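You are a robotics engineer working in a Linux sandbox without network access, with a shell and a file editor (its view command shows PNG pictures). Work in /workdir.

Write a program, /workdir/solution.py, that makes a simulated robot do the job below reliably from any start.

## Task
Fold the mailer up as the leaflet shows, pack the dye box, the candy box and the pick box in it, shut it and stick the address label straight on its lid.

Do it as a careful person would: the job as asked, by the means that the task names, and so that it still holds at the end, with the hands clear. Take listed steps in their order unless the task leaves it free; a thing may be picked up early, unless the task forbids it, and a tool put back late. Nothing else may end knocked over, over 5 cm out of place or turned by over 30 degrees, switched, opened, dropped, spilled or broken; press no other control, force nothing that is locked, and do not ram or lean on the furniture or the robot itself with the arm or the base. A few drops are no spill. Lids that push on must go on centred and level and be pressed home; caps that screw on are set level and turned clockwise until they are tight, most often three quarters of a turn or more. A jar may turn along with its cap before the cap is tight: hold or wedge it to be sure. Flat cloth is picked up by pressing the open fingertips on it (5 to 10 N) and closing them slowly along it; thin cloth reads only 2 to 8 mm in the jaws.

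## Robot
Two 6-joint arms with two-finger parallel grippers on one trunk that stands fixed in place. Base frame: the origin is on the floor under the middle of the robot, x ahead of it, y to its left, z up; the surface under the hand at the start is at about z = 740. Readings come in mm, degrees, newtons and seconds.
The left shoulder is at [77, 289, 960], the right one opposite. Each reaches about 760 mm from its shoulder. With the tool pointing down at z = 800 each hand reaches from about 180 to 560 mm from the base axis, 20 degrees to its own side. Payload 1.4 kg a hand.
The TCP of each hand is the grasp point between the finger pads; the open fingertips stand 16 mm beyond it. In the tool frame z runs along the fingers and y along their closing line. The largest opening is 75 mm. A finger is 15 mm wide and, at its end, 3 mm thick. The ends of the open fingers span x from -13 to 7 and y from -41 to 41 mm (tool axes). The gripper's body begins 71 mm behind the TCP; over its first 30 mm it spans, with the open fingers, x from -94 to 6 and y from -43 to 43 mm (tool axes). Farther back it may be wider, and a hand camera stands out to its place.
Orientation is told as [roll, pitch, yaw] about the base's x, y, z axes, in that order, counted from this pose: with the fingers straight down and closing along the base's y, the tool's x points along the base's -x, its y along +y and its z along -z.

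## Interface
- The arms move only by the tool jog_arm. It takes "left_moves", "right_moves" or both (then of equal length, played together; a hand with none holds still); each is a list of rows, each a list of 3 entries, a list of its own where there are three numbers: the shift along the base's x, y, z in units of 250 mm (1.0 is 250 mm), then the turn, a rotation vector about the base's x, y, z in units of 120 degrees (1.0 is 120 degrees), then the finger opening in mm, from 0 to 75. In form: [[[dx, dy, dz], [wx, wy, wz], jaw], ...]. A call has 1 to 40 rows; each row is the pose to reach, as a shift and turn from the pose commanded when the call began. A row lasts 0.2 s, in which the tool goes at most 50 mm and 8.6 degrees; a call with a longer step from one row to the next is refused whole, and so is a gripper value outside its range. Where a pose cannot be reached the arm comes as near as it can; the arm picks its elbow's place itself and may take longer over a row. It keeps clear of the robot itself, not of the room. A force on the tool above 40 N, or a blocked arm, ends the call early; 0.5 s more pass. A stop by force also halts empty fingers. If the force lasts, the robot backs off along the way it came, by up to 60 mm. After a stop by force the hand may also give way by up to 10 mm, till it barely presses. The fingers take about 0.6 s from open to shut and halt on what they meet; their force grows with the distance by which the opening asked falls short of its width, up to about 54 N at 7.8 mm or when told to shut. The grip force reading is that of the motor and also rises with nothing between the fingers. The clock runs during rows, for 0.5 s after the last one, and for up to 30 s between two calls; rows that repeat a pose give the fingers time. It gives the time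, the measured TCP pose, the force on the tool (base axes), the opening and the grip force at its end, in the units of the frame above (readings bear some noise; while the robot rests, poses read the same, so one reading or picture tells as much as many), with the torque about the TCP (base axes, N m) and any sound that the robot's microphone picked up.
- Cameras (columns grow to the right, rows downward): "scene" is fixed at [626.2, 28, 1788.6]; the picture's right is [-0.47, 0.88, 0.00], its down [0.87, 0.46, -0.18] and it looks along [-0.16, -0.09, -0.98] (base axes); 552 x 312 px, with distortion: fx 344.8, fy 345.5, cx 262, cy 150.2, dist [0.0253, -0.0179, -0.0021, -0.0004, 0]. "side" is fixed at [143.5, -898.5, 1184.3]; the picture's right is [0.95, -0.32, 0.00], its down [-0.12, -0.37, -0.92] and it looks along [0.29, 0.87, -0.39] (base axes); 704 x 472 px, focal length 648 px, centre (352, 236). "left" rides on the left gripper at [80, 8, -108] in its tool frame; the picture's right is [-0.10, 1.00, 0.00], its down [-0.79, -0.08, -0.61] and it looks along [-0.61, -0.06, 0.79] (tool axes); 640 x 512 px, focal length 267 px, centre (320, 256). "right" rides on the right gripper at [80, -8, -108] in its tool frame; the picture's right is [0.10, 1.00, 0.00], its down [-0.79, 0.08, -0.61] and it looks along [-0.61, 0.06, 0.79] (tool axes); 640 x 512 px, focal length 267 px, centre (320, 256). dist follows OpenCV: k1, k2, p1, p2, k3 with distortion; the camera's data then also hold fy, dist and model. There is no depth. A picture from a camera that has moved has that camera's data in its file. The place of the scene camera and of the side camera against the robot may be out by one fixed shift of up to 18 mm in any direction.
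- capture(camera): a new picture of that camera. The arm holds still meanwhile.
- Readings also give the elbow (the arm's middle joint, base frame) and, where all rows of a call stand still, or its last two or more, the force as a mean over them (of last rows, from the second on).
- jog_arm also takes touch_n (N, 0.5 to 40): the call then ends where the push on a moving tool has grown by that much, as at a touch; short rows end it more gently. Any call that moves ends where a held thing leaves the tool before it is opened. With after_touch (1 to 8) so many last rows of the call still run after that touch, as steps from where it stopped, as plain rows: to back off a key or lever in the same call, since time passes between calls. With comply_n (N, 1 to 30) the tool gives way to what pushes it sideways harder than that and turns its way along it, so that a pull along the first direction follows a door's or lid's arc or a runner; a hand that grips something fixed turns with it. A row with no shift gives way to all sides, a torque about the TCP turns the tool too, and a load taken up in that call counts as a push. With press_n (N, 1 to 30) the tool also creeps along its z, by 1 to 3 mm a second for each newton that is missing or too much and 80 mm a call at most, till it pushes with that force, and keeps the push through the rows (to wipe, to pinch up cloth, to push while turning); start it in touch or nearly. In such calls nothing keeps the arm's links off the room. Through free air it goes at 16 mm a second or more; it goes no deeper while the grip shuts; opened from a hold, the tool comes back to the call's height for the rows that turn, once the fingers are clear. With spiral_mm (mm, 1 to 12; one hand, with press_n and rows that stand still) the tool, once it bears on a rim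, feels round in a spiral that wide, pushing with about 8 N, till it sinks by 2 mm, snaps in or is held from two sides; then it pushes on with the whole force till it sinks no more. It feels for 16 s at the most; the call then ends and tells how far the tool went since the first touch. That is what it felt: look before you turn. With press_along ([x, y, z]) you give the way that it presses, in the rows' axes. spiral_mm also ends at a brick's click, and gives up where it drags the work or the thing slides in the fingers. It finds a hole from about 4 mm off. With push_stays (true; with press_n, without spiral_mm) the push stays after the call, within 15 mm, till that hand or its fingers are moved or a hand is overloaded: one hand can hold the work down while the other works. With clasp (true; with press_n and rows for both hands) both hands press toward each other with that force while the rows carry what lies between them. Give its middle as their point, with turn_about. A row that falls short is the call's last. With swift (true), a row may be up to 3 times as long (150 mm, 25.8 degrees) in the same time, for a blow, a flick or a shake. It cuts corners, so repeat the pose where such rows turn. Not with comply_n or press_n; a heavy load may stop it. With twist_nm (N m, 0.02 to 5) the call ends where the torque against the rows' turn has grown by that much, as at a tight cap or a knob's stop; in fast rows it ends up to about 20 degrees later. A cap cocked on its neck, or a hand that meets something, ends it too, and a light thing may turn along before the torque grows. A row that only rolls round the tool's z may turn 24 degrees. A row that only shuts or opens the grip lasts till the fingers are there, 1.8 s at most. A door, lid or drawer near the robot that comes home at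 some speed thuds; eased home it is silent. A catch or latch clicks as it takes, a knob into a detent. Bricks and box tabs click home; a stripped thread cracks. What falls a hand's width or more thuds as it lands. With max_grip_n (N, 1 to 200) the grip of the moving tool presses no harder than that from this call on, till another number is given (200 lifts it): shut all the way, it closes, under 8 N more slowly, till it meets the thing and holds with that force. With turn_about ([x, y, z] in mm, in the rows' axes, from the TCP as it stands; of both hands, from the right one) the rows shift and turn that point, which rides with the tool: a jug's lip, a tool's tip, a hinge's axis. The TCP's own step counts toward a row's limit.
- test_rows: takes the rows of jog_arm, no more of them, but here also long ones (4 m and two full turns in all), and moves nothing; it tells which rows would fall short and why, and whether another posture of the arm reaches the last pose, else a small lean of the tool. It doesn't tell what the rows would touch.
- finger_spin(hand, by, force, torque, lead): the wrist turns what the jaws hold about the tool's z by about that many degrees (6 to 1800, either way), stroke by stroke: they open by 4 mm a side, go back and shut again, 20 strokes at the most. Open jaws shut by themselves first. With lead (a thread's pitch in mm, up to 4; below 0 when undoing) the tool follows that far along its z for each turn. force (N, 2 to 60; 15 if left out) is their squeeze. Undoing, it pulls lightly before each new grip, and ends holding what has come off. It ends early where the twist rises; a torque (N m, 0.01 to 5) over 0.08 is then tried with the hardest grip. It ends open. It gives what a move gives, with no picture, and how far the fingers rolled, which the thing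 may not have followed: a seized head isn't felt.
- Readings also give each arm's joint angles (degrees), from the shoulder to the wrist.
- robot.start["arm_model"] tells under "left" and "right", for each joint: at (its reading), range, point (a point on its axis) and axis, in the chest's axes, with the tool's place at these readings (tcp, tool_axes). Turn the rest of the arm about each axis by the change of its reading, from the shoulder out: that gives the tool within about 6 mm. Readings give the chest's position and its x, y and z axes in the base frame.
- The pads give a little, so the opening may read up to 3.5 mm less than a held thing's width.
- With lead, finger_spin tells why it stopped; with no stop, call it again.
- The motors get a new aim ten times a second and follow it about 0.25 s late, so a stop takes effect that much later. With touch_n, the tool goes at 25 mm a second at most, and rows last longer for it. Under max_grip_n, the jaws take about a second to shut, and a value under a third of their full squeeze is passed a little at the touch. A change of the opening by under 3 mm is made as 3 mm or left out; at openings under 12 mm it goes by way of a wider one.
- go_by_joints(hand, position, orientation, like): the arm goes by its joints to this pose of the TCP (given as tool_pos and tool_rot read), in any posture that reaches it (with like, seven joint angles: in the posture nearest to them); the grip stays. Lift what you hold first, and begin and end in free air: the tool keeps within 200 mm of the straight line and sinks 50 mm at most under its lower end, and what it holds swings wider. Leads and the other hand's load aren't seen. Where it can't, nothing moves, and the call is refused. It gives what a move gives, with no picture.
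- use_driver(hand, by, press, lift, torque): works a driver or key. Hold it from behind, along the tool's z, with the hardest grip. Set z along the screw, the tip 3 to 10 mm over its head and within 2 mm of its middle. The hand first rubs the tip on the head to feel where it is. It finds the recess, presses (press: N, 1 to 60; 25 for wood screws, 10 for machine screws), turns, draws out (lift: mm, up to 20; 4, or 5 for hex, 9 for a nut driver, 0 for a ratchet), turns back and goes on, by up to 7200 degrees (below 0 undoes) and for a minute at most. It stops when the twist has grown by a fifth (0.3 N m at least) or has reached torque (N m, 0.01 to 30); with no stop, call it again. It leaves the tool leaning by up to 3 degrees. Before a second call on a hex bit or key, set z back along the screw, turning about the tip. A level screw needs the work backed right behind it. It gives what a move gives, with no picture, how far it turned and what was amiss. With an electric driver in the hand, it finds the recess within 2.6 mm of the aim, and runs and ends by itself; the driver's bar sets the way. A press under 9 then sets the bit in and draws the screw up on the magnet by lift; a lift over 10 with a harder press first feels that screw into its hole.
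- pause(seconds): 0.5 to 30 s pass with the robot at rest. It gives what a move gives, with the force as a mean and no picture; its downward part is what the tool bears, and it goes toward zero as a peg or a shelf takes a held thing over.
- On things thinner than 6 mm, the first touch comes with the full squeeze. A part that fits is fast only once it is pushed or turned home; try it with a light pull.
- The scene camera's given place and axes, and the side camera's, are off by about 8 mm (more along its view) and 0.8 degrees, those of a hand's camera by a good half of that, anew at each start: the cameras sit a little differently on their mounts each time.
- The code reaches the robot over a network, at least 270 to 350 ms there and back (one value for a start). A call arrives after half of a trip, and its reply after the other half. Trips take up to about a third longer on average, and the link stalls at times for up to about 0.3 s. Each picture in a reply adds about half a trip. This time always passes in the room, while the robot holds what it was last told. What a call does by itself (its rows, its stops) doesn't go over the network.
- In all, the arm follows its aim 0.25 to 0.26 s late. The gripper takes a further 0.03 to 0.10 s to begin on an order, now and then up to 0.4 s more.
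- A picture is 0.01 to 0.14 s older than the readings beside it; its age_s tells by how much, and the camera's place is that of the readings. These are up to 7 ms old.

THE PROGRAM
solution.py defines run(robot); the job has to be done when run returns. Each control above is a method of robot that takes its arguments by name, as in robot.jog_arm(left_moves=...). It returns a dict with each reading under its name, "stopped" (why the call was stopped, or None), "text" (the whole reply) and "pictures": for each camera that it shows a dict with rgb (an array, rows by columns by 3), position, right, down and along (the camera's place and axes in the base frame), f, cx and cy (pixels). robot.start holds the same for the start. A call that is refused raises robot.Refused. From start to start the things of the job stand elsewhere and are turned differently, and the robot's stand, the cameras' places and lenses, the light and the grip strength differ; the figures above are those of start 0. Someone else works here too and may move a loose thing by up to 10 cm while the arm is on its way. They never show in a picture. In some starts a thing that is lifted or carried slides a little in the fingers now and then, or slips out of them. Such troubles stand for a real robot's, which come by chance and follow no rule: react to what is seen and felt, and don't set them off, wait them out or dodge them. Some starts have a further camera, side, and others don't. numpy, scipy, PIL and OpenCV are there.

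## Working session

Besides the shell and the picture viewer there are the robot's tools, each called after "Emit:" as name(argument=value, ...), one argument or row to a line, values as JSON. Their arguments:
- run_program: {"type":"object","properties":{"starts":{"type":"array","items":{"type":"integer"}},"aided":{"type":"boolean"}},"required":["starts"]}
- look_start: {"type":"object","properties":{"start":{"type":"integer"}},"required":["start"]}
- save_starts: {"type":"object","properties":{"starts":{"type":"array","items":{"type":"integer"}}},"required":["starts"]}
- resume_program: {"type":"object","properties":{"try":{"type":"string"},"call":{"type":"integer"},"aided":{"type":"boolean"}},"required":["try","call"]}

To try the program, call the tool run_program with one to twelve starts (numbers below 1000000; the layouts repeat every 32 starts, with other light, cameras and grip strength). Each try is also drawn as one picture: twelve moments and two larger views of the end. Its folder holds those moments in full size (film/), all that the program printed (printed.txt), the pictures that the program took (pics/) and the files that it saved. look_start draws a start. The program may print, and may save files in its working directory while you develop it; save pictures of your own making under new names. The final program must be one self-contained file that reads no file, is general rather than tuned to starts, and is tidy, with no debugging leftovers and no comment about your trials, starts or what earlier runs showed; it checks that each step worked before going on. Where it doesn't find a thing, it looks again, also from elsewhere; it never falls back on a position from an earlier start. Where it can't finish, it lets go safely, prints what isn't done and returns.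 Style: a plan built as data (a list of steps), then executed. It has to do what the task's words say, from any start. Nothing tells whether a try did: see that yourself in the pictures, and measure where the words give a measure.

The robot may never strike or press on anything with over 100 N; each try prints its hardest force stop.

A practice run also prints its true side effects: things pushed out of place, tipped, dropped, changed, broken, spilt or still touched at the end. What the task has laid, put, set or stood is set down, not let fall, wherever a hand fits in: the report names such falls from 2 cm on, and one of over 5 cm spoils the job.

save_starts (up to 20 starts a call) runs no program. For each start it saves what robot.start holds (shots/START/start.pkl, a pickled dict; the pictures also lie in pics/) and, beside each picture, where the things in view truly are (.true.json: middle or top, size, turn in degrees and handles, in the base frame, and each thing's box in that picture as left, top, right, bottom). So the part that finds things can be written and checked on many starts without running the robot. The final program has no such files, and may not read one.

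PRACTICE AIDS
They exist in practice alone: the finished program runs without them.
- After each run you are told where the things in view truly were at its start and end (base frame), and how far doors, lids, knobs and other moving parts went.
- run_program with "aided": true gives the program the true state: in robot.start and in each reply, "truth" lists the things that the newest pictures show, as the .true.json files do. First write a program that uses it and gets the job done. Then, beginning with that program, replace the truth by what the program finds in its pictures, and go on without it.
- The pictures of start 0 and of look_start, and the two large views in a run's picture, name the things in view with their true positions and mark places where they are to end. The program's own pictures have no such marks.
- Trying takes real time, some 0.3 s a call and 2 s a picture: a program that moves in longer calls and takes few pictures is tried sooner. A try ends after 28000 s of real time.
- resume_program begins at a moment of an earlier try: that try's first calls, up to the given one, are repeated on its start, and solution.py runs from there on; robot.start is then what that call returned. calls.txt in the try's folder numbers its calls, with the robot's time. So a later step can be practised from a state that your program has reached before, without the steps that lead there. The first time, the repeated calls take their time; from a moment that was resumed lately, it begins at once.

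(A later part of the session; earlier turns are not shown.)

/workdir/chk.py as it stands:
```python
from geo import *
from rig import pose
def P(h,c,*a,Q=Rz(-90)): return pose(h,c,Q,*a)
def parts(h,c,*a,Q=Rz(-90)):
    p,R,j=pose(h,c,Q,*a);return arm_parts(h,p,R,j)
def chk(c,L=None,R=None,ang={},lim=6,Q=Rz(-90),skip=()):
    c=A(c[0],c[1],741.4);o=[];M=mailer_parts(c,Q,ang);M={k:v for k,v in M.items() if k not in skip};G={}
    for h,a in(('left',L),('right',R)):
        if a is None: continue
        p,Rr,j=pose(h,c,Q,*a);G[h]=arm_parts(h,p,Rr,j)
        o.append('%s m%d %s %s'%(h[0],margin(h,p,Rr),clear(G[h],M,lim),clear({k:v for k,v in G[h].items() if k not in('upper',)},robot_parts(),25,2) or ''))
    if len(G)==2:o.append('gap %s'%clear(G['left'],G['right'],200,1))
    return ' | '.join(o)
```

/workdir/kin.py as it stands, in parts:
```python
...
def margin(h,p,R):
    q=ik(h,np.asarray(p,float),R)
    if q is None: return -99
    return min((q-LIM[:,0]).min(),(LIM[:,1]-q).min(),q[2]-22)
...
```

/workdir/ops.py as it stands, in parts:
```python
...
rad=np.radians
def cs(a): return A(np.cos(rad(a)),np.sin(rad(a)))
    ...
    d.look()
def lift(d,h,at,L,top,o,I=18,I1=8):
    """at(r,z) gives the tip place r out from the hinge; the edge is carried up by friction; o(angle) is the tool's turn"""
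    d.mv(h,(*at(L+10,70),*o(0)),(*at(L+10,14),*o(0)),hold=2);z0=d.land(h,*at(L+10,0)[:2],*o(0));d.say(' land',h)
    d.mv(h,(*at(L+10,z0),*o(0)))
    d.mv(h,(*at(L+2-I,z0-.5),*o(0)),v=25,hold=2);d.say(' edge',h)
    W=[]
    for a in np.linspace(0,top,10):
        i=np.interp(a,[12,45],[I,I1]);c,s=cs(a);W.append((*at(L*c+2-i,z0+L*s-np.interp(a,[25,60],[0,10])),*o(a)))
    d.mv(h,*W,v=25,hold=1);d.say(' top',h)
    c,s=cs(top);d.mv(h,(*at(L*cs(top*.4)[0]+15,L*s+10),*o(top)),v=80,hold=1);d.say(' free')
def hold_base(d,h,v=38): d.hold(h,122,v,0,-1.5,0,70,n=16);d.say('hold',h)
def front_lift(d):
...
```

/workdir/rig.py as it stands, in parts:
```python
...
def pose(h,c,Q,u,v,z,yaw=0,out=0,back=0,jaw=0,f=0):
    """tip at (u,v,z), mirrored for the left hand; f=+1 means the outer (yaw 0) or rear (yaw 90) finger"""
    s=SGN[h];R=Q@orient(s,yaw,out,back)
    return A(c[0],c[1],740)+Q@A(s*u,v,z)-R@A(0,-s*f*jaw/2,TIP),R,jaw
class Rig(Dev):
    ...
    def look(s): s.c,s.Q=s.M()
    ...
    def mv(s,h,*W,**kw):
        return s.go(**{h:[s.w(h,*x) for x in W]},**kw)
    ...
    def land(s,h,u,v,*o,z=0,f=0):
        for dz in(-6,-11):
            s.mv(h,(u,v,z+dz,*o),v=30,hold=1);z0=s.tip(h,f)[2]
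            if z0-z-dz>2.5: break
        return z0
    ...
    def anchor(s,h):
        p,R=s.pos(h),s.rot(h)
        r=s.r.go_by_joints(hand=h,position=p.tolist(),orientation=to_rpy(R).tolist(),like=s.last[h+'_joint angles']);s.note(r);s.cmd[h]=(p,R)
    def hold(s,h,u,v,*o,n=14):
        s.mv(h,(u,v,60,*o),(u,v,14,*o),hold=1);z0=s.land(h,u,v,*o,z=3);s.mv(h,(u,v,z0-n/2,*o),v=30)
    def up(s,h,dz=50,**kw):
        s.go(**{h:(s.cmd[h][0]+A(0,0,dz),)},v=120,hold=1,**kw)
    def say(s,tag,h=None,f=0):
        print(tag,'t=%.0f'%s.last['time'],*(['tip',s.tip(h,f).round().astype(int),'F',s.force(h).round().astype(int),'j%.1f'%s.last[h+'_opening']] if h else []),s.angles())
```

Emit:
resume_program(
  try="036_start28",
  call=30,
  aided=true,
)

```text
start 28: the program ran to its end; ended at 148 s after 59 calls; force stops 0; side effects: none; picture: runs/038_start28/film.png
truly, at the start (base frame, mm): mailer middle [398.0, -48.0, 741.0], turned -91.0 degrees; dye box middle [297.0, 176.0, 748.0], turned -103.0 degrees; mailer inside top [402.0, -48.0, 743.0], turned -91.0 degrees; candy box middle [419.0, 259.0, 748.0], turned -114.0 degrees; pick box middle [312.0, -389.0, 748.0], turned 175.0 degrees; address label middle [557.0, -285.0, 815.0], turned -121.0 degrees; mailer left front ear middle [308.0, 79.0, 741.0], turned to -0.0 degrees (shut 90.0, open 0.0); mailer right front ear middle [303.0, -173.0, 741.0], turned to -0.0 degrees (shut 90.0, open 0.0); mailer right outer wall middle [396.0, -187.0, 741.0], turned to -0.0 degrees (shut 90.0, open 0.0); mailer right wall top middle [395.0, -225.0, 741.0], turned to 0.0 degrees (shut 90.0, open 0.0); mailer left wall top middle [401.0, 128.0, 741.0], turned to 0.0 degrees (shut 90.0, open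 0.0); mailer left outer wall middle [400.0, 90.0, 741.0], turned to -0.0 degrees (shut 90.0, open 0.0); mailer right inner wall middle [395.0, -263.0, 741.0], turned to 0.0 degrees (shut 90.0, open 0.0); mailer left inner wall middle [402.0, 166.0, 741.0], turned to 0.0 degrees (shut 90.0, open 0.0); mailer right back ear middle [489.0, -176.0, 741.0], turned to 0.0 degrees (shut 90.0, open 0.0); mailer front wall middle [304.0, -47.0, 741.0], turned to 0.0 degrees (shut 90.0, open 0.0)
truly, at the end (base frame, mm): mailer middle [410.0, -10.0, 741.0], turned -91.0 degrees; dye box middle [284.0, 262.0, 748.0], turned -90.0 degrees; mailer inside top [414.0, -10.0, 743.0], turned -91.0 degrees; candy box middle [512.0, 267.0, 748.0], turned -1.0 degrees; pick box middle [312.0, -389.0, 748.0], turned 175.0 degrees; address label middle [557.0, -285.0, 815.0], turned -121.0 degrees; mailer front wall middle [316.0, -9.0, 742.0], turned to 0.2 degrees (shut 90.0, open 0.0); mailer back wall middle [504.0, -11.0, 742.0], turned to 0.0 degrees (shut 90.0, open 0.0); mailer right front ear middle [315.0, -135.0, 742.0], turned to 0.0 degrees (shut 90.0, open 0.0); mailer right back ear middle [501.0, -137.0, 742.0], turned to 0.1 degrees (shut 90.0, open 0.0); mailer right outer wall middle [408.0, -148.0, 742.0], turned to 0.0 degrees (shut 90.0, open 0.0); mailer left back ear middle [504.0, 116.0, 742.0], turned to 0.0 degrees (shut 90.0, open 0.0); mailer lid middle [596.0, -12.0, 742.0], turned to -0.0 degrees (shut 90.0, open 0.0); mailer left outer wall middle [411.0, 129.0, 742.0], turned to 0.2 degrees (shut 90.0, open 0.0); mailer left front ear middle [318.0, 118.0, 742.0], turned to 0.0 degrees (shut 90.0, open 0.0); mailer right wall top middle [407.0, -186.0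, 742.0], turned to -0.1 degrees (shut 90.0, open 0.0)
truly, parts that move: mailer left front ear turns from 90 (shut) to 0 (open) degrees: -0 at the start, -0 to -0 on the way, 0 at the end; mailer right front ear turns from 90 (shut) to 0 (open) degrees: -0 at the start, -0 to -0 on the way, 0 at the end; mailer right outer wall turns from 90 (shut) to 0 (open) degrees: -0 at the start, -0 to 0.1 on the way, 0 at the end; mailer right wall top turns from 90 (shut) to 0 (open) degrees: 0 at the start, -0.1 to 0 on the way, -0.1 at the end; mailer left wall top turns from 90 (shut) to 0 (open) degrees: 0 at the start, 0 to 0 on the way, 0 at the end; mailer left outer wall turns from 90 (shut) to 0 (open) degrees: -0 at the start, -0 to 0.7 on the way, 0.2 at the end; mailer right inner wall turns from 90 (shut) to 0 (open) degrees: 0 at the start, 0 to 0 on the way, 0 at the end; mailer left inner wall turns from 90 (shut) to 0 (open) degrees: 0 at the start, 0 to 0 on the way, -0 at the end
(90, 5, 3, 0, 0) 34 z0 1.4 [ 0.   0.2 17.7]
   0 [  27.8 -128.7    1.7] [-10.   1.   7.] [ 1.  1. 16.] edge-tip 1.0 M[392  -5 741] y-92.0 t0 
   8 [  29.5 -124.3    4.9] [-6.  0. -4.] [ 1.  2. 14.] edge-tip -0.5 M[396  -6 741] y-92.0 t0 FW=1
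   14 [  30.4 -121.5   10.8] [-5.  0. -4.] [ 1.  3. 13.] edge-tip -0.8 M[398  -6 741] y-91.0 t0 FW=6
   20 [  30.4 -120.5   16. ] [-6.  1. -5.] [ 2.  2. 15.] edge-tip -1.0 M[398  -6 742] y-91.0 t0 FW=10
(90, 5, 3, 0, 0) 42 z0 1.1 [ 0.8  1.1 17.5]
   0 [  31.6 -118.4    2. ] [-11.  -3.   3.] [ 4.  2. 10.] edge-tip 0.5 M[408  -9 741] y-91.0 t0 LOW=1
   ! None ['right hand out of reach, approached as far as the arm can: row 2 (row 2: the arm would meet the other arm; short by 5.0 mm and 0.0 degrees)']
   8 [  31.8 -117.5    2.9] [-8. -2.  0.] [ 6.  2. 12.] edge-tip 0.0 M[409  -9 741] y-91.0 t0 
   ! None ['right hand out of reach, approached as far as the arm can: row 1 (row 1: the arm would meet the other arm; short by 4.0 mm and 0.0 degrees)']
   14 [  31.8 -117.5    3. ] [-9. -2. -0.] [ 5.  0. 12.] edge-tip -0.1 M[409  -9 741] y-91.0 t0 
   ! None ['right hand out of reach, approached as far as the arm can: row 1 (row 1: the arm would meet the other arm; short by 5.0 mm and 0.0 degrees)']
   20 [  31.8 -117.5    3. ] [-8. -1.  0.] [ 4.  1. 12.] edge-tip -0.1 M[409  -9 741] y-91.0 t0 
(90, 5, 14, 45, -1) 34 z0 3.6 [-1.3  0.7 13.4]
   ! stopped in row 5 (left hand): the arm was blocked (hand on something outside); the command []
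   0 [ 16.6 -85.8   5.5] [3. 3. 4.] [-4.  4.  2.] edge-tip -0.5 M[409  -9 741] y-91.0 t0 
   8 [ 26.2 -94.    8.8] [ 0.  0. -2.] [-4.  3.  2.] edge-tip -3.8 M[409  -9 742] y-91.0 t0 
   14 [ 26.9 -94.6  15.1] [ 1. -0. -3.] [-4.  3.  1.] edge-tip -10.1 M[409  -9 742] y-91.0 t0 
   20 [ 25.6 -95.3  20.9] [ 1.  1. -3.] [-3.  2.  2.] edge-tip -15.9 M[409  -9 742] y-91.0 t0 
(90, 5, 14, 45, -1) 26 z0 1.4 [-1.   1.6 19.8]
   0 [  29.7 -126.1    2. ] [-8. -2.  7.] [ 1.  3. 19.] edge-tip 0.8 M[409 -10 741] y-91.0 t0 
   8 [  29.5 -125.2    4.1] [-5.  0. -3.] [ 0.  3. 19.] edge-tip -0.3 M[409 -10 741] y-91.0 t0 FW=1
   14 [  29.3 -124.8   10.8] [-5.  1. -5.] [ 0.  2. 19.] edge-tip -0.8 M[409 -10 741] y-91.0 t0 FW=6
   20 [  26.8 -109.7   17.9] [-1. -0. -3.] [ 0.  2. 20.] edge-tip -14.9 M[410 -10 741] y-91.0 t0
```

```bash
cd /workdir; python3 - <<'E'
from chk import *
for xc in(400,330):
  print(xc)
  for H in((62,-10,3,0,0,0,70),):
    for R,ang in(((163,-88,0,0,0,-8,0),{}),((137,-88,0,0,0,-8,0),{}),((95,-88,42,0,10,-8,0),dict(fearR=90)),((108,-108,30,0,12,-8,30),dict(fearR=70)),((103,-65,55,0,8,-25,3),dict(fearR=80,front=55))):
      print('  ',chk((xc,0),H,R,ang,skip=('base','outerL')))
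E
cat >> ops.py <<'E'
def ear_lift(d,h,sv,top=90):
    d.mv(h,(165,sv*88,110));lift(d,h,lambda r,z:(100+r,sv*88,z),53.5,top,lambda a:(0,a/9,-8*(sv<0)),I=20)
def ear_raise(d,h,sv,top,ear=70,r=48,n=30):
    """pinch the standing ear and swing its wall up"""
    e=rad(ear);u=100+n*np.cos(e);nn=n*np.sin(e);lean=90-ear
    P=lambda a,j:(u,sv*(59+r*cs(a)[0]-nn*cs(a)[1]),1.4+r*cs(a)[1]+nn*cs(a)[0],0,lean,(-8-.3*a) if sv<0 else .5*a,j)
    p=P(0,44);d.mv(h,(u+25,p[1],100,*p[3:]),(u+12,*p[1:]),hold=1);d.say(' around',h)
    d.mv(h,P(0,0),v=20,hold=4,max_grip_n=8);d.say(' pinched',h)
    d.mv(h,*[P(a,0) for a in np.linspace(0,top,8)],v=30,hold=2);d.say(' raised',h)
    return P(top,0)
E
cat > solution.py <<'E'
import sys; sys.path.insert(0,'/workdir')
from ops import *
def run(robot):
    d=Rig(robot);d.cap('side');d.look();h='right';d.anchor(h);d.anchor('left')
    d.mv(h,(165,-60,110))
    d.hold('left',62,-10,0,0,0,70,n=22);d.cap('side');d.look();d.say('hold','left')
    ear_lift(d,h,-1);d.cap('side');d.look()
    p=ear_raise(d,h,-1,65);d.cap('side')
    d.mv(h,(*p[:6],50),hold=3,max_grip_n=200);d.say('open',h);d.up(h,60);d.say('up',h);d.cap('side')
E
```

```text
400
   l m41 []  | r m50 []  | gap ['f1-1/f3-1 110']
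   l m41 []  | r m48 ['f0+1/fearR -4']  | gap ['f3-1/body 96']
   l m41 []  | r m46 ['f0-1/fearR -4']  | gap ['f3-1/body 63']
   l m41 []  | r m53 []  | gap ['f2-1/body 79']
   l m41 []  | r m18 ['f0-1/fearR -5']  | gap ['f2-1/body 69']
330
   l m51 []  | r m45 [] ['cam/slab 19'] | gap ['f1-1/f3-1 110']
   l m51 []  | r m49 ['f0+1/fearR -4'] ['cam/slab 19'] | gap ['f3-1/body 96']
   l m51 []  | r m50 ['f0-1/fearR -4']  | gap ['f3-1/body 63']
   l m51 []  | r m42 []  | gap ['f2-1/body 79']
   l m51 []  | r m30 ['f0-1/fearR -5']  | gap ['f2-1/body 69']
```

Emit:
resume_program(
  try="036_start28",
  call=28,
  aided=true,
)

```text
start 28: the program ran to its end; ended at 94 s after 23 calls; force stops 0; side effects: pk box is still touched; picture: runs/039_start28/film.png
truly, at the start (base frame, mm): mailer middle [398.0, -48.0, 741.0], turned -91.0 degrees; dye box middle [297.0, 176.0, 748.0], turned -103.0 degrees; mailer inside top [402.0, -48.0, 743.0], turned -91.0 degrees; candy box middle [419.0, 259.0, 748.0], turned -114.0 degrees; pick box middle [312.0, -389.0, 748.0], turned 175.0 degrees; address label middle [557.0, -285.0, 815.0], turned -121.0 degrees; mailer left front ear middle [308.0, 79.0, 741.0], turned to -0.0 degrees (shut 90.0, open 0.0); mailer right front ear middle [303.0, -173.0, 741.0], turned to -0.0 degrees (shut 90.0, open 0.0); mailer right outer wall middle [396.0, -187.0, 741.0], turned to -0.0 degrees (shut 90.0, open 0.0); mailer right wall top middle [395.0, -225.0, 741.0], turned to 0.0 degrees (shut 90.0, open 0.0); mailer left wall top middle [401.0, 128.0, 741.0], turned to 0.0 degrees (shut 90.0, open 0.0); mailer left outer wall middle [400.0, 90.0, 741.0], turned to -0.0 degrees (shut 90.0, open 0.0);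 mailer right inner wall middle [395.0, -263.0, 741.0], turned to 0.0 degrees (shut 90.0, open 0.0); mailer left inner wall middle [402.0, 166.0, 741.0], turned to 0.0 degrees (shut 90.0, open 0.0); mailer right back ear middle [489.0, -176.0, 741.0], turned to 0.0 degrees (shut 90.0, open 0.0); mailer front wall middle [304.0, -47.0, 741.0], turned to 0.0 degrees (shut 90.0, open 0.0)
truly, at the end (base frame, mm): mailer middle [390.0, -3.0, 741.0], turned -93.0 degrees; dye box middle [284.0, 262.0, 748.0], turned -90.0 degrees; mailer inside top [394.0, -4.0, 743.0], turned -93.0 degrees; candy box middle [512.0, 267.0, 748.0], turned -1.0 degrees; pick box middle [312.0, -389.0, 748.0], turned 175.0 degrees; address label middle [557.0, -285.0, 815.0], turned -121.0 degrees; mailer left outer wall middle [398.0, 135.0, 741.0], turned to 0.0 degrees (shut 90.0, open 0.0); mailer left front ear middle [305.0, 128.0, 742.0], turned to 0.0 degrees (shut 90.0, open 0.0); mailer front wall middle [297.0, 2.0, 742.0], turned to 0.0 degrees (shut 90.0, open 0.0); mailer left wall top middle [400.0, 173.0, 742.0], turned to -0.0 degrees (shut 90.0, open 0.0); mailer left back ear middle [490.0, 118.0, 741.0], turned to 0.0 degrees (shut 90.0, open 0.0); mailer back wall middle [484.0, -9.0, 741.0], turned to 0.0 degrees (shut 90.0, open 0.0); mailer right front ear middle [291.0, -124.0, 748.0], turned to 13.7 degrees (shut 90.0, open 0.0); mailer right outer wall middle [383.0, -142.0, 741.0], turned to -0.0 degrees (shut 90.0, open 0.0); mailer right wall top middle [381.0, -180.0, 742.0], turned to 0.0 degrees (shut 90.0, open 0.0); mailer left inner wall middle [402.0, 211.0, 742.0], turned to -0.0 degrees (shut 90.0, open 0.0)
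truly, parts that move: mailer left front ear turns from 90 (shut) to 0 (open) degrees: -0 at the start, -0 to -0 on the way, 0 at the end; mailer right front ear turns from 90 (shut) to 0 (open) degrees: -0 at the start, -0 to 13.7 on the way, 13.7 at the end; mailer right outer wall turns from 90 (shut) to 0 (open) degrees: -0 at the start, -0 to -0 on the way, -0 at the end; mailer right wall top turns from 90 (shut) to 0 (open) degrees: 0 at the start, 0 to 0 on the way, 0 at the end; mailer left wall top turns from 90 (shut) to 0 (open) degrees: 0 at the start, 0 to 0 on the way, -0 at the end; mailer left outer wall turns from 90 (shut) to 0 (open) degrees: -0 at the start, -0 to -0 on the way, 0 at the end; mailer right inner wall turns from 90 (shut) to 0 (open) degrees: 0 at the start, 0 to 0 on the way, 0 at the end; mailer left inner wall turns from 90 (shut) to 0 (open) degrees: 0 at the start, 0 to 0 on the way, -0 at the end
hold t=64 tip [ 63 -11  -1] F [-2  2 16] j70.2 M[392  -4 741] y-92.0 t0 
 land t=69 tip [164 -89  -2] F [ 2  0 11] j0.0 M[392  -4 741] y-92.0 t0 
 edge t=73 tip [151 -90  -1] F [-2 -7  2] j0.0 M[391  -4 741] y-93.0 t0 
 top t=78 tip [ 97 -88  42] F [-4 -2  2] j0.0 M[390  -3 741] y-93.0 t0 RFE=14
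 free t=80 M[390  -3 741] y-93.0 t0 RFE=14
 around t=82 tip [ 126 -108   28] F [-1 -1  3] j44.4 M[390  -3 741] y-93.0 t0 RFE=14
 pinched t=84 tip [ 111 -106   29] F [0 0 1] j13.3 M[390  -3 741] y-93.0 t0 RFE=14
 raised t=89 tip [111 -52  55] F [-3  0  1] j0.0 M[390  -3 741] y-93.0 t0 RFE=14
open t=92 tip [111 -52  56] F [0 0 1] j50.2 M[390  -3 741] y-93.0 t0 RFE=14
up t=93 tip [111 -53 114] F [ 1  0 -2] j50.2 M[390  -3 741] y-93.0 t0 RFE=14
```

```bash
cd /workdir; python3 - <<'E'
s=open('ops.py').read()
a=s.index('def lift(');b=s.index('def hold_base')
s=s[:a]+'''def lift(d,h,at,L,top,o,I=20):
    """at(r,z) gives the tip place r out from the hinge; the edge is carried up by friction"""
    d.mv(h,(*at(L+10,60),*o),(*at(L+10,14),*o),hold=2);z0=d.land(h,*at(L+10,0)[:2],*o)
    d.mv(h,(*at(L+10,z0),*o),(*at(L+2-I,z0-.5),*o),v=25,hold=2);d.say(' edge',h)
    d.mv(h,*[(*at(L*cs(a)[0]+2-I*cs(a*.7)[0],z0+L*cs(a)[1]),*o) for a in np.linspace(0,top,8)],v=25,hold=1);d.say(' top',h)
    d.mv(h,(*at(L*cs(top)[0]+8,L*cs(top)[1]+4),*o),(*at(L+18,L*cs(top)[1]),*o),v=80);d.say(' free')
def push(d,h,at,L,top,o,z=8):
    r=L-13;a0=np.degrees(np.arcsin(z/r))
    d.mv(h,(*at(L+18,z+25),*o),(*at(L+12,z),*o),hold=1)
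    d.mv(h,*[(*at(*(r*cs(a)+A(0,1.4))),*o) for a in np.arange(a0,top+1,(top-a0)/10)],v=40,hold=3);d.say(' over',h)
    d.mv(h,*[(*at(*((r+k)*cs(a))),*o) for a,k in((min(top-30,100),8),(min(top-45,70),20),(min(top-45,60),45))],v=80);d.say(' rest')
'''+s[b:]
a=s.index('def ear_lift(');b=s.index('def ear_raise')
s=s[:a]+'''def ear_lift(d,h,sv,top=100):
    at=lambda r,z:(100+r,sv*88,z);b=-8*(sv<0)
    d.mv(h,(165,sv*88,110));lift(d,h,at,53.5,52,(0,0,b));push(d,h,at,53.5,top,(0,25,b))
'''+s[b:]
s=s.replace("ear=70,r=48","ear=62,r=45")
open('ops.py','w').write(s)
E
cat > solution.py <<'E'
import sys; sys.path.insert(0,'/workdir')
from ops import *
def run(robot):
    d=Rig(robot);d.cap('side');d.look();h='right';d.anchor(h);d.anchor('left')
    d.mv(h,(165,-60,110))
    d.hold('left',62,-10,0,0,0,70,n=26);d.cap('side');d.look();d.say('hold','left')
    ear_lift(d,h,-1);d.cap('side');d.look()
    p=ear_raise(d,h,-1,65);d.cap('side')
    d.mv(h,(*p[:6],50),hold=3,max_grip_n=200);d.say('open',h);d.up(h,60);d.say('up',h);d.cap('side')
E
```

```text
(no output)
```

Emit:
resume_program(
  try="036_start28",
  call=28,
  aided=true,
)

```text
start 28: the program ran to its end; ended at 100 s after 25 calls; force stops 0; side effects: pk box is still touched; picture: runs/040_start28/film.png
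truly, at the start (base frame, mm): mailer middle [398.0, -48.0, 741.0], turned -91.0 degrees; dye box middle [297.0, 176.0, 748.0], turned -103.0 degrees; mailer inside top [402.0, -48.0, 743.0], turned -91.0 degrees; candy box middle [419.0, 259.0, 748.0], turned -114.0 degrees; pick box middle [312.0, -389.0, 748.0], turned 175.0 degrees; address label middle [557.0, -285.0, 815.0], turned -121.0 degrees; mailer left front ear middle [308.0, 79.0, 741.0], turned to -0.0 degrees (shut 90.0, open 0.0); mailer right front ear middle [303.0, -173.0, 741.0], turned to -0.0 degrees (shut 90.0, open 0.0); mailer right outer wall middle [396.0, -187.0, 741.0], turned to -0.0 degrees (shut 90.0, open 0.0); mailer right wall top middle [395.0, -225.0, 741.0], turned to 0.0 degrees (shut 90.0, open 0.0); mailer left wall top middle [401.0, 128.0, 741.0], turned to 0.0 degrees (shut 90.0, open 0.0); mailer left outer wall middle [400.0, 90.0, 741.0], turned to -0.0 degrees (shut 90.0, open 0.0); mailer right inner wall middle [395.0, -263.0, 741.0], turned to 0.0 degrees (shut 90.0, open 0.0); mailer left inner wall middle [402.0, 166.0, 741.0], turned to 0.0 degrees (shut 90.0, open 0.0); mailer right back ear middle [489.0, -176.0, 741.0], turned to 0.0 degrees (shut 90.0, open 0.0); mailer front wall middle [304.0, -47.0, 741.0], turned to 0.0 degrees (shut 90.0, open 0.0)
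truly, at the end (base frame, mm): mailer middle [403.0, -10.0, 742.0], turned -87.0 degrees; dye box middle [284.0, 262.0, 748.0], turned -90.0 degrees; mailer inside top [407.0, -10.0, 743.0], turned -87.0 degrees; candy box middle [512.0, 267.0, 748.0], turned -1.0 degrees; pick box middle [312.0, -389.0, 748.0], turned 175.0 degrees; address label middle [557.0, -285.0, 815.0], turned -121.0 degrees; mailer left outer wall middle [394.0, 128.0, 742.0], turned to 0.8 degrees (shut 90.0, open 0.0); mailer right front ear middle [321.0, -133.0, 766.0], turned to 45.1 degrees (shut 90.0, open 0.0); mailer left front ear middle [303.0, 111.0, 747.0], turned to 0.3 degrees (shut 90.0, open 0.0); mailer front wall middle [310.0, -15.0, 747.0], turned to 9.4 degrees (shut 90.0, open 0.0); mailer left wall top middle [392.0, 167.0, 742.0], turned to -0.0 degrees (shut 90.0, open 0.0); mailer left back ear middle [488.0, 122.0, 742.0], turned to 1.4 degrees (shut 90.0, open 0.0); mailer back wall middle [497.0, -4.0, 742.0], turned to 0.0 degrees (shut 90.0, open 0.0); mailer right outer wall middle [411.0, -148.0, 742.0], turned to -0.3 degrees (shut 90.0, open 0.0); mailer left inner wall middle [390.0, 204.0, 743.0], turned to -0.0 degrees (shut 90.0, open 0.0); mailer right wall top middle [413.0, -186.0, 742.0], turned to 0.1 degrees (shut 90.0, open 0.0)
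truly, parts that move: mailer left front ear turns from 90 (shut) to 0 (open) degrees: -0 at the start, -0 to 0.3 on the way, 0.3 at the end; mailer right front ear turns from 90 (shut) to 0 (open) degrees: -0 at the start, -0 to 89.4 on the way, 45.1 at the end; mailer right outer wall turns from 90 (shut) to 0 (open) degrees: -0 at the start, -0.4 to -0 on the way, -0.3 at the end; mailer right wall top turns from 90 (shut) to 0 (open) degrees: 0 at the start, 0 to 0.1 on the way, 0.1 at the end; mailer left wall top turns from 90 (shut) to 0 (open) degrees: 0 at the start, 0 to 0 on the way, -0 at the end; mailer left outer wall turns from 90 (shut) to 0 (open) degrees: -0 at the start, -0 to 1.8 on the way, 0.8 at the end; mailer right inner wall turns from 90 (shut) to 0 (open) degrees: 0 at the start, 0 to 0 on the way, 0 at the end; mailer left inner wall turns from 90 (shut) to 0 (open) degrees: 0 at the start, 0 to 0 on the way, -0 at the end
hold t=64 tip [ 63 -12  -1] F [-1  2 19] j70.2 M[392  -4 741] y-92.0 t0 
 edge t=72 tip [152 -90  -1] F [-2 -7  2] j0.0 M[392  -4 741] y-92.0 t0 
 top t=76 tip [135 -90  40] F [ 0 -5  0] j0.0 M[391  -4 741] y-93.0 t0 RFE=46
 free t=78 M[391  -4 741] y-93.0 t0 RFE=18
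 over t=84 tip [ 99 -90  41] F [-4 -2  1] j0.0 M[391  -4 741] y-93.0 t0 RFE=89
 rest t=86 M[391  -4 741] y-93.0 t0 RFE=45
 around t=88 tip [ 130 -105   26] F [1 0 2] j44.4 M[391  -4 741] y-93.0 t0 RFE=45
 pinched t=91 tip [ 117 -104   26] F [-2  0  1] j16.2 M[391  -4 741] y-93.0 t0 RFE=50
 raised t=95 tip [126 -64  50] F [-10   0  -3] j2.6 M[403 -10 744] y-87.0 t2 FW=25 LBE=2 LOW=2 RFE=64
open t=97 tip [117 -56  52] F [-3  0  0] j49.6 M[403 -10 742] y-87.0 t0 FW=10 LBE=1 LOW=1 RFE=59
up t=99 tip [115 -53 110] F [ 0  0 -3] j49.6 M[403 -10 742] y-87.0 t0 FW=9 LBE=1 LOW=1 RFE=45
```

```bash
cd /workdir; python3 - <<'E'
from chk import *
def about(h,c,Q,a0,th,sv=-1):
    p,R,j=pose(h,c,Q,*a0);hp=A(*c[:2],741.4)+Q@A(0,sv*59,0);r=rv(Q@A(sv*th,0,0));return hp+r@(p-hp),r@R
for phi in(0,20,-20):
 Q=Rz(-90+phi);print('phi',phi)
 for xc in(310,350,390,430):
  c=A(xc,0,741.4)
  print(' ',xc,'ear',[int(margin('right',*about('right',c,Q,(112,-104,22,0,28,-5),t))) for t in range(0,61,10)],
   'wall',*[[int(margin('right',*about('right',c,Q,(u,-59,25,90,o,0),t-90))) for t in range(50,141,15)] for u,o in((0,0),(70,0),(70,25))])
E
```

```text
phi 0
  310 ear [26, 36, 47, 41, 28, 15, 1] wall [48, 61, 54, 42, 27, 8, -99] [38, 42, 50, 49, 34, 16, -3] [11, 17, 27, 39, 54, 37, 16]
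  350 ear [36, 47, 47, 33, 20, 5, -8] wall [49, 64, 52, 38, 20, -3, -99] [39, 46, 56, 45, 28, 8, -18] [14, 22, 33, 48, 50, 29, 5]
  390 ear [46, 55, 40, 25, 11, -4, -22] wall [51, 65, 50, 33, 12, -99, -99] [41, 50, 59, 41, 22, -1, -99] [18, 28, 41, 57, 43, 20, -7]
  430 ear [57, 48, 32, 17, 0, -21, -99] wall [53, 64, 47, 27, -4, -99, -99] [45, 56, 56, 36, 13, -99, -99] [24, 35, 50, 58, 35, 9, -99]
phi 20
  310 ear [47, 44, 31, 17, 4, -9, -25] wall [34, 44, 57, 43, 23, 0, -99] [19, 30, 44, 48, 28, 7, -19] [2, 15, 32, 46, 38, 16, -7]
  350 ear [52, 38, 23, 9, -6, -25, -99] wall [35, 47, 60, 40, 18, -11, -99] [22, 35, 51, 44, 22, -1, -99] [9, 23, 40, 42, 31, 7, -29]
  390 ear [46, 30, 15, -1, -25, -99, -99] wall [38, 51, 58, 35, 10, -99, -99] [26, 40, 51, 40, 16, -18, -99] [16, 31, 39, 38, 23, -5, -99]
  430 ear [39, 22, 4, -99, -99, -99, -99] wall [43, 57, 55, 30, -1, -99, -99] [32, 47, 47, 35, 7, -99, -99] [24, 36, 36, 35, 14, -99, -99]
phi -20
  310 ear [13, 19, 25, 33, 37, 33, 29] wall [42, 45, 45, 41, 33, 21, 3] [48, 55, 54, 50, 42, 30, 14] [31, 29, 30, 35, 42, 45, 34]
  350 ear [21, 28, 35, 43, 38, 34, 23] wall [46, 46, 43, 36, 26, 10, -99] [48, 57, 53, 46, 36, 23, 4] [31, 32, 35, 42, 51, 45, 35]
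  390 ear [30, 37, 45, 44, 39, 29, 13] wall [48, 46, 40, 31, 17, -99, -99] [48, 57, 51, 42, 30, 13, -10] [33, 36, 41, 50, 57, 46, 28]
  430 ear [39, 47, 50, 45, 35, 20, 2] wall [48, 44, 36, 23, -1, -99, -99] [48, 57, 48, 37, 22, 1, -99] [37, 41, 49, 59, 57, 39, 16]
```

```bash
cd /workdir; ls; wc -l *.py; cat lib.py rig.py ops.py
```

```text
__pycache__
calfit.py
chk.py
comp.py
geo.py
kin.py
lib.py
montage.py
ops.py
pics
probe_an.py
rect.py
rig.py
runs
shots
solution.py
start0
survey.py
tops.py
v
vis.py
   26 calfit.py
   13 chk.py
   28 comp.py
   61 geo.py
   48 kin.py
   81 lib.py
   14 montage.py
   55 ops.py
   13 probe_an.py
   21 rect.py
   39 rig.py
    9 solution.py
   12 survey.py
   23 tops.py
  105 vis.py
  548 total
"""development helpers (not part of the final program)"""
import numpy as np, time, os, pickle, json, re
from scipy.spatial.transform import Rotation as Rot
np.set_printoptions(precision=1,suppress=True,linewidth=200)
R0=np.diag([-1.,1,-1])
def rpy(r): return Rot.from_euler('xyz',r,degrees=True).as_matrix()@R0
def to_rpy(R): return Rot.from_matrix(R@R0).as_euler('xyz',degrees=True)
def rv(v): return Rot.from_rotvec(np.asarray(v,float),degrees=True).as_matrix()
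def logR(R): return Rot.from_matrix(R).as_rotvec(degrees=True)
def Rz(a): return rv([0,0,a])
def A(*a): return np.array(a,float)
HANDS=('left','right')
class Dev:
    def __init__(s,robot):
        s.r=robot; s.last=robot.start; s.T={}; s.log=[]; s.moves=[]
        s.cmd={}; s.jaw={h:s.last[h+'_opening'] for h in HANDS}
        for h in HANDS: s.jaw[h]=min(75,s.jaw[h]); s.sync(h)
        s.note(s.last)
    def pos(s,h): return np.array(s.last[h+'_tool_pos'])
    def rot(s,h): return rpy(s.last[h+'_tool_rot'])
    def force(s,h): return np.array(s.last[h+'_contact_force'])
    def sync(s,h): s.cmd[h]=(s.pos(h),s.rot(h))
    def resync(s,h): s.cmd[h]=(s.pos(h),s.cmd[h][1])
    def note(s,r):
        if 'left_tool_pos' in r: s.last=r
        s.fresh=set()
        for t in r.get('truth',[]) or []: s.T[t['name']]=t; s.fresh.add(t['name'])
    def cap(s,c):
        r=s.r.capture(camera=c); s.note(r)
        p=dict(r['pictures'][c]); s.log.append(dict(cam=c,pic=p,read={k:v for k,v in s.last.items() if k not in('pictures','truth','text')},truth=r.get('truth')))
        return p
    def save(s): pickle.dump(s.log,open('log.pkl','wb')); pickle.dump(s.moves,open('moves.pkl','wb'))
    def M(s):
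        m=s.T['mailer']; return np.array(m['centre']),Rz(m['yaw'])
    def angles(s):
        o=[]
        for k,t in s.T.items():
            if 'now' in t and abs(t['now'])>0.6 and k in s.fresh:
                o.append(''.join(w[0] for w in k.split()[1:]).upper()+('w' if 'wing' in k else '')+'=%.0f'%t['now'])
        m=s.T.get('mailer',{})
        return 'M%s y%s t%s '%(np.array(m.get('centre',[0])).astype(int),m.get('yaw'),m.get('tilt'))+' '.join(sorted(o))
    def go(s,left=None,right=None,v=200,w=40,hold=0,tag=None,**kw):
        """each hand: list of (p,R,jaw) waypoints (None keeps); both lists are played together"""
        W={h:x for h,x in(('left',left),('right',right)) if x is not None}
        W={h:(x if isinstance(x,list) else [x]) for h,x in W.items()}
        n=max(len(x) for x in W.values()); rows={h:[] for h in W}
        cur={h:(*s.cmd[h],s.jaw[h]) for h in W}
        for i in range(n):
            nx={}
            for h,x in W.items():
                q=tuple(x[min(i,len(x)-1)])+(None,None)
                nx[h]=(cur[h][0] if q[0] is None else np.asarray(q[0],float),cur[h][1] if q[1] is None else q[1],cur[h][2] if q[2] is None else q[2])
            k=int(np.ceil(max(max(np.linalg.norm(nx[h][0]-cur[h][0])/(v*.2),np.linalg.norm(logR(nx[h][1]@cur[h][1].T))/(w*.2),1e-6) for h in W)))
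            for h in W:
                d=logR(nx[h][1]@cur[h][1].T)
                for j in range(1,k+1): rows[h].append((cur[h][0]+(nx[h][0]-cur[h][0])*j/k,rv(d*j/k)@cur[h][1],nx[h][2]))
            cur=nx
        for h in W: rows[h]+=[rows[h][-1]]*hold
        N=len(next(iter(rows.values())))
        for a in range(0,N,40):
            mv={h+'_moves':[[((p-s.cmd[h][0])/250).tolist(),(logR(R@s.cmd[h][1].T)/120).tolist(),float(j)] for p,R,j in rows[h][a:a+40]] for h in W}
            r=s.r.jog_arm(**mv,**kw); s.note(r)
            odd=[k+': '+str(r[k]) for k in r if not k.startswith(('left_','right_','chest','left joints','right joints','stops so')) and k not in('stopped','text','time','truth','pictures')]
            for h in W:
                part=rows[h][a:a+40];p,R,j=part[-1]; was=s.cmd[h]
                if r['stopped'] or any('reach' in o for o in odd):
                    m=re.search(r'row (\d+)',str(r['stopped'] or odd));k=min(int(m.group(1)) if m else len(part),len(part))-1
                    p0,Ra=(part[k-1][:2] if k else was);p1,Rb,j=part[k];dd=p1-p0;L=np.linalg.norm(dd)
                    if L>.5:
                        f=(s.pos(h)-p0)@dd/L**2; p=p0+f*dd;R=rv(np.clip(f,0,1)*logR(Rb@Ra.T))@Ra
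                    else: p,R=p1,Rb
                    if 'touch_n' not in kw: p=s.pos(h)
                if 'press_n' in kw:
                    al=np.array(kw.get('press_along',R[:,2]),float);al/=np.linalg.norm(al);p=p+al*(al@(s.pos(h)-p)+(.5 if abs(al[2])>.8 else 2)*max(0,-al@s.force(h)))
                s.cmd[h]=(p,R); s.jaw[h]=j
            s.moves.append(dict(cmd=dict(s.cmd),kw=kw,hands=list(W),read={k:v for k,v in r.items() if k not in('pictures','truth','text')}))
            if (r['stopped'] or odd) and not ('touch_n' in kw and 'changed by' in str(r['stopped'])): print('   !',str(r['stopped'])[:90],[o[:160] for o in odd if o[:9]!='stopped i'])
            if r['stopped']: break
        if tag is not None:
            print(tag,'t=%.0f'%r['time'],*['%s p%s e%s F%s'%(h[0],*[x.round().astype(int) for x in(s.pos(h),s.pos(h)-s.cmd[h][0],s.force(h))]) for h in W],'|',s.angles())
        return r
"""aided development rig: poses in the mailer frame"""
from kin import *
TIP=16.
SGN={'right':1,'left':-1}
BASE_R=np.array([[0,-1,0],[-1,0,0],[0,0,-1.]]).T
def orient(s,yaw=0,out=0,back=0): return rv([back,s*out,0])@Rz(s*yaw)@BASE_R
def pose(h,c,Q,u,v,z,yaw=0,out=0,back=0,jaw=0,f=0):
    """tip at (u,v,z), mirrored for the left hand; f=+1 means the outer (yaw 0) or rear (yaw 90) finger"""
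    s=SGN[h];R=Q@orient(s,yaw,out,back)
    return A(c[0],c[1],740)+Q@A(s*u,v,z)-R@A(0,-s*f*jaw/2,TIP),R,jaw
class Rig(Dev):
    off=OFF28
    def look(s): s.c,s.Q=s.M()
    def w(s,h,*a,**k):
        p,R,j=pose(h,s.c,s.Q,*a,**k);return (*to_cmd(h,p,R,s.off[h]),j)
    def mv(s,h,*W,**kw):
        return s.go(**{h:[s.w(h,*x) for x in W]},**kw)
    def D(s,h,u,v,z): return s.Q@A(SGN[h]*u,v,z)
    def tip(s,h,f=0):
        p,R=to_true(h,s.pos(h),s.rot(h),s.off[h]);t=(p+R@A(0,-SGN[h]*f*s.jaw[h]/2,TIP)-A(*s.c[:2],740))@s.Q;t[0]*=SGN[h];return t
    def rel(s,h,d,**kw): return s.go(**{h:(s.cmd[h][0]+d,)},**kw)
    def touch(s,h,depth=35):
        s.resync(h);return s.rel(h,A(0,0,-depth),touch_n=4)
    def land(s,h,u,v,*o,z=0,f=0):
        for dz in(-6,-11):
            s.mv(h,(u,v,z+dz,*o),v=30,hold=1);z0=s.tip(h,f)[2]
            if z0-z-dz>2.5: break
        return z0
    def wv(s,h,x,y,z,yaw,jaw):
        R=Rz(yaw)@R0;return (*to_cmd(h,A(x,y,740+z+TIP),R,s.off[h]),jaw)
    def anchor(s,h):
        p,R=s.pos(h),s.rot(h)
        r=s.r.go_by_joints(hand=h,position=p.tolist(),orientation=to_rpy(R).tolist(),like=s.last[h+'_joint angles']);s.note(r);s.cmd[h]=(p,R)
    def hold(s,h,u,v,*o,n=14):
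        s.mv(h,(u,v,60,*o),(u,v,14,*o),hold=1);z0=s.land(h,u,v,*o,z=3);s.mv(h,(u,v,z0-n/2,*o),v=30)
    def up(s,h,dz=50,**kw):
        s.go(**{h:(s.cmd[h][0]+A(0,0,dz),)},v=120,hold=1,**kw)
    def say(s,tag,h=None,f=0):
        print(tag,'t=%.0f'%s.last['time'],*(['tip',s.tip(h,f).round().astype(int),'F',s.force(h).round().astype(int),'j%.1f'%s.last[h+'_opening']] if h else []),s.angles())
from rig import *
rad=np.radians
def cs(a): return A(np.cos(rad(a)),np.sin(rad(a)))
def other(h): return 'left' if h=='right' else 'right'
def drag(d,h,goal,yaw=-90):
    for k in range(3):
        d.look();e=A(*goal,0)-A(*d.c[:2],0)
        if np.linalg.norm(e)<8: break
        d.hold(h,20,30,0,0,0,70,n=8);d.rel(h,e*(1+12/np.linalg.norm(e)),v=40,hold=2);d.say('drag',h);d.up(h,30)
    d.look()
def lift(d,h,at,L,top,o,I=20):
    """at(r,z) gives the tip place r out from the hinge; the edge is carried up by friction"""
    d.mv(h,(*at(L+10,60),*o),(*at(L+10,14),*o),hold=2);z0=d.land(h,*at(L+10,0)[:2],*o)
    d.mv(h,(*at(L+10,z0),*o),(*at(L+2-I,z0-.5),*o),v=25,hold=2);d.say(' edge',h)
    d.mv(h,*[(*at(L*cs(a)[0]+2-I*cs(a*.7)[0],z0+L*cs(a)[1]),*o) for a in np.linspace(0,top,8)],v=25,hold=1);d.say(' top',h)
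    d.mv(h,(*at(L*cs(top)[0]+8,L*cs(top)[1]+4),*o),(*at(L+18,L*cs(top)[1]),*o),v=80);d.say(' free')
def push(d,h,at,L,top,o,z=8):
    r=L-13;a0=np.degrees(np.arcsin(z/r))
    d.mv(h,(*at(L+18,z+25),*o),(*at(L+12,z),*o),hold=1)
    d.mv(h,*[(*at(*(r*cs(a)+A(0,1.4))),*o) for a in np.arange(a0,top+1,(top-a0)/10)],v=40,hold=3);d.say(' over',h)
    d.mv(h,*[(*at(*((r+k)*cs(a))),*o) for a,k in((min(top-30,100),8),(min(top-45,70),20),(min(top-45,60),45))],v=80);d.say(' rest')
def hold_base(d,h,v=38): d.hold(h,122,v,0,-1.5,0,70,n=16);d.say('hold',h)
def front_lift(d):
    d.mv('right',(160,-100,160,60));d.mv('left',(60,45,150,90,20))
    d.hold('left',-15,45,90,20,0,0,n=18);d.cap('side');d.look()
    lift(d,'right',lambda r,z:(30,-59-r,z),69.5,70,lambda a:(90,8,a/3),I=22)
    d.mv('right',(100,-130,130,90));d.up('left',100)
def front_over(d):
    h='right';o=(90,15,0,0,0)
    d.mv(h,(88,-135,80,*o),(88,-135,25,*o),hold=1)
    d.mv(h,*[(88,v,z,*o) for v,z in((-118,28),(-103,38),(-80,46),(-60,48),(-40,46),(-19,32))],v=50,hold=4);d.say('front over',h,-1)
    d.mv(h,(88,-45,55,*o),(88,-85,60,*o),(88,-90,110,*o),v=80,hold=1);d.say('front rest')
def front_ear(d,h):
    W=[(100+r*np.cos(rad(a)),-63+r*np.sin(rad(a)),z,y) for a,r,z,y in((-50,55,42,-30),(-10,38,42,-30),(30,36,42,-20),(60,36,42,-10),(90,36,42,0),(120,36,42,15),(140,36,42,30))]
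    d.mv(h,(*W[0][:2],110,W[0][3]),W[0]);d.mv(h,*W[1:],v=50,hold=3);d.say('ear over',h)
    d.mv(h,W[4],W[3],(*W[3][:2],110,0),v=80,hold=1);d.say('ear rest')
def side_lift(d,h):
    d.mv(h,(256,0,110));lift(d,h,lambda r,z:(173.3+r,0,z),74,80,lambda a:(0,a/5,0),I=18)
def move_box(d,h,name,to):
    t=d.T[name];x,y,_=t['centre'];mid=-SGN[h]*-45;yaw=(t['yaw']-mid+90)%180-90+mid
    d.go(**{h:[d.wv(h,x,y,80,yaw,74),d.wv(h,x,y,25,yaw,74)]},hold=1);d.go(**{h:d.wv(h,x,y,4,yaw,74)},v=60,hold=1)
    d.go(**{h:(None,None,0)},hold=3,max_grip_n=20);d.say('grip',h)
    d.go(**{h:[d.wv(h,x,y,50,yaw,0),d.wv(h,*to[:2],50,to[2],0)]});d.go(**{h:d.wv(h,*to[:2],3,to[2],0)},v=50,hold=1)
    d.go(**{h:(None,None,74)},hold=2,max_grip_n=200);d.up(h,80);print(d.T[name])
def ear_lift(d,h,sv,top=100):
    at=lambda r,z:(100+r,sv*88,z);b=-8*(sv<0)
    d.mv(h,(165,sv*88,110));lift(d,h,at,53.5,52,(0,0,b));push(d,h,at,53.5,top,(0,25,b))
def ear_raise(d,h,sv,top,ear=62,r=45,n=30):
    """pinch the standing ear and swing its wall up"""
    e=rad(ear);u=100+n*np.cos(e);nn=n*np.sin(e);lean=90-ear
    P=lambda a,j:(u,sv*(59+r*cs(a)[0]-nn*cs(a)[1]),1.4+r*cs(a)[1]+nn*cs(a)[0],0,lean,(-8-.3*a) if sv<0 else .5*a,j)
    p=P(0,44);d.mv(h,(u+25,p[1],100,*p[3:]),(u+12,*p[1:]),hold=1);d.say(' around',h)
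    d.mv(h,P(0,0),v=20,hold=4,max_grip_n=8);d.say(' pinched',h)
    d.mv(h,*[P(a,0) for a in np.linspace(0,top,8)],v=30,hold=2);d.say(' raised',h)
    return P(top,0)
```

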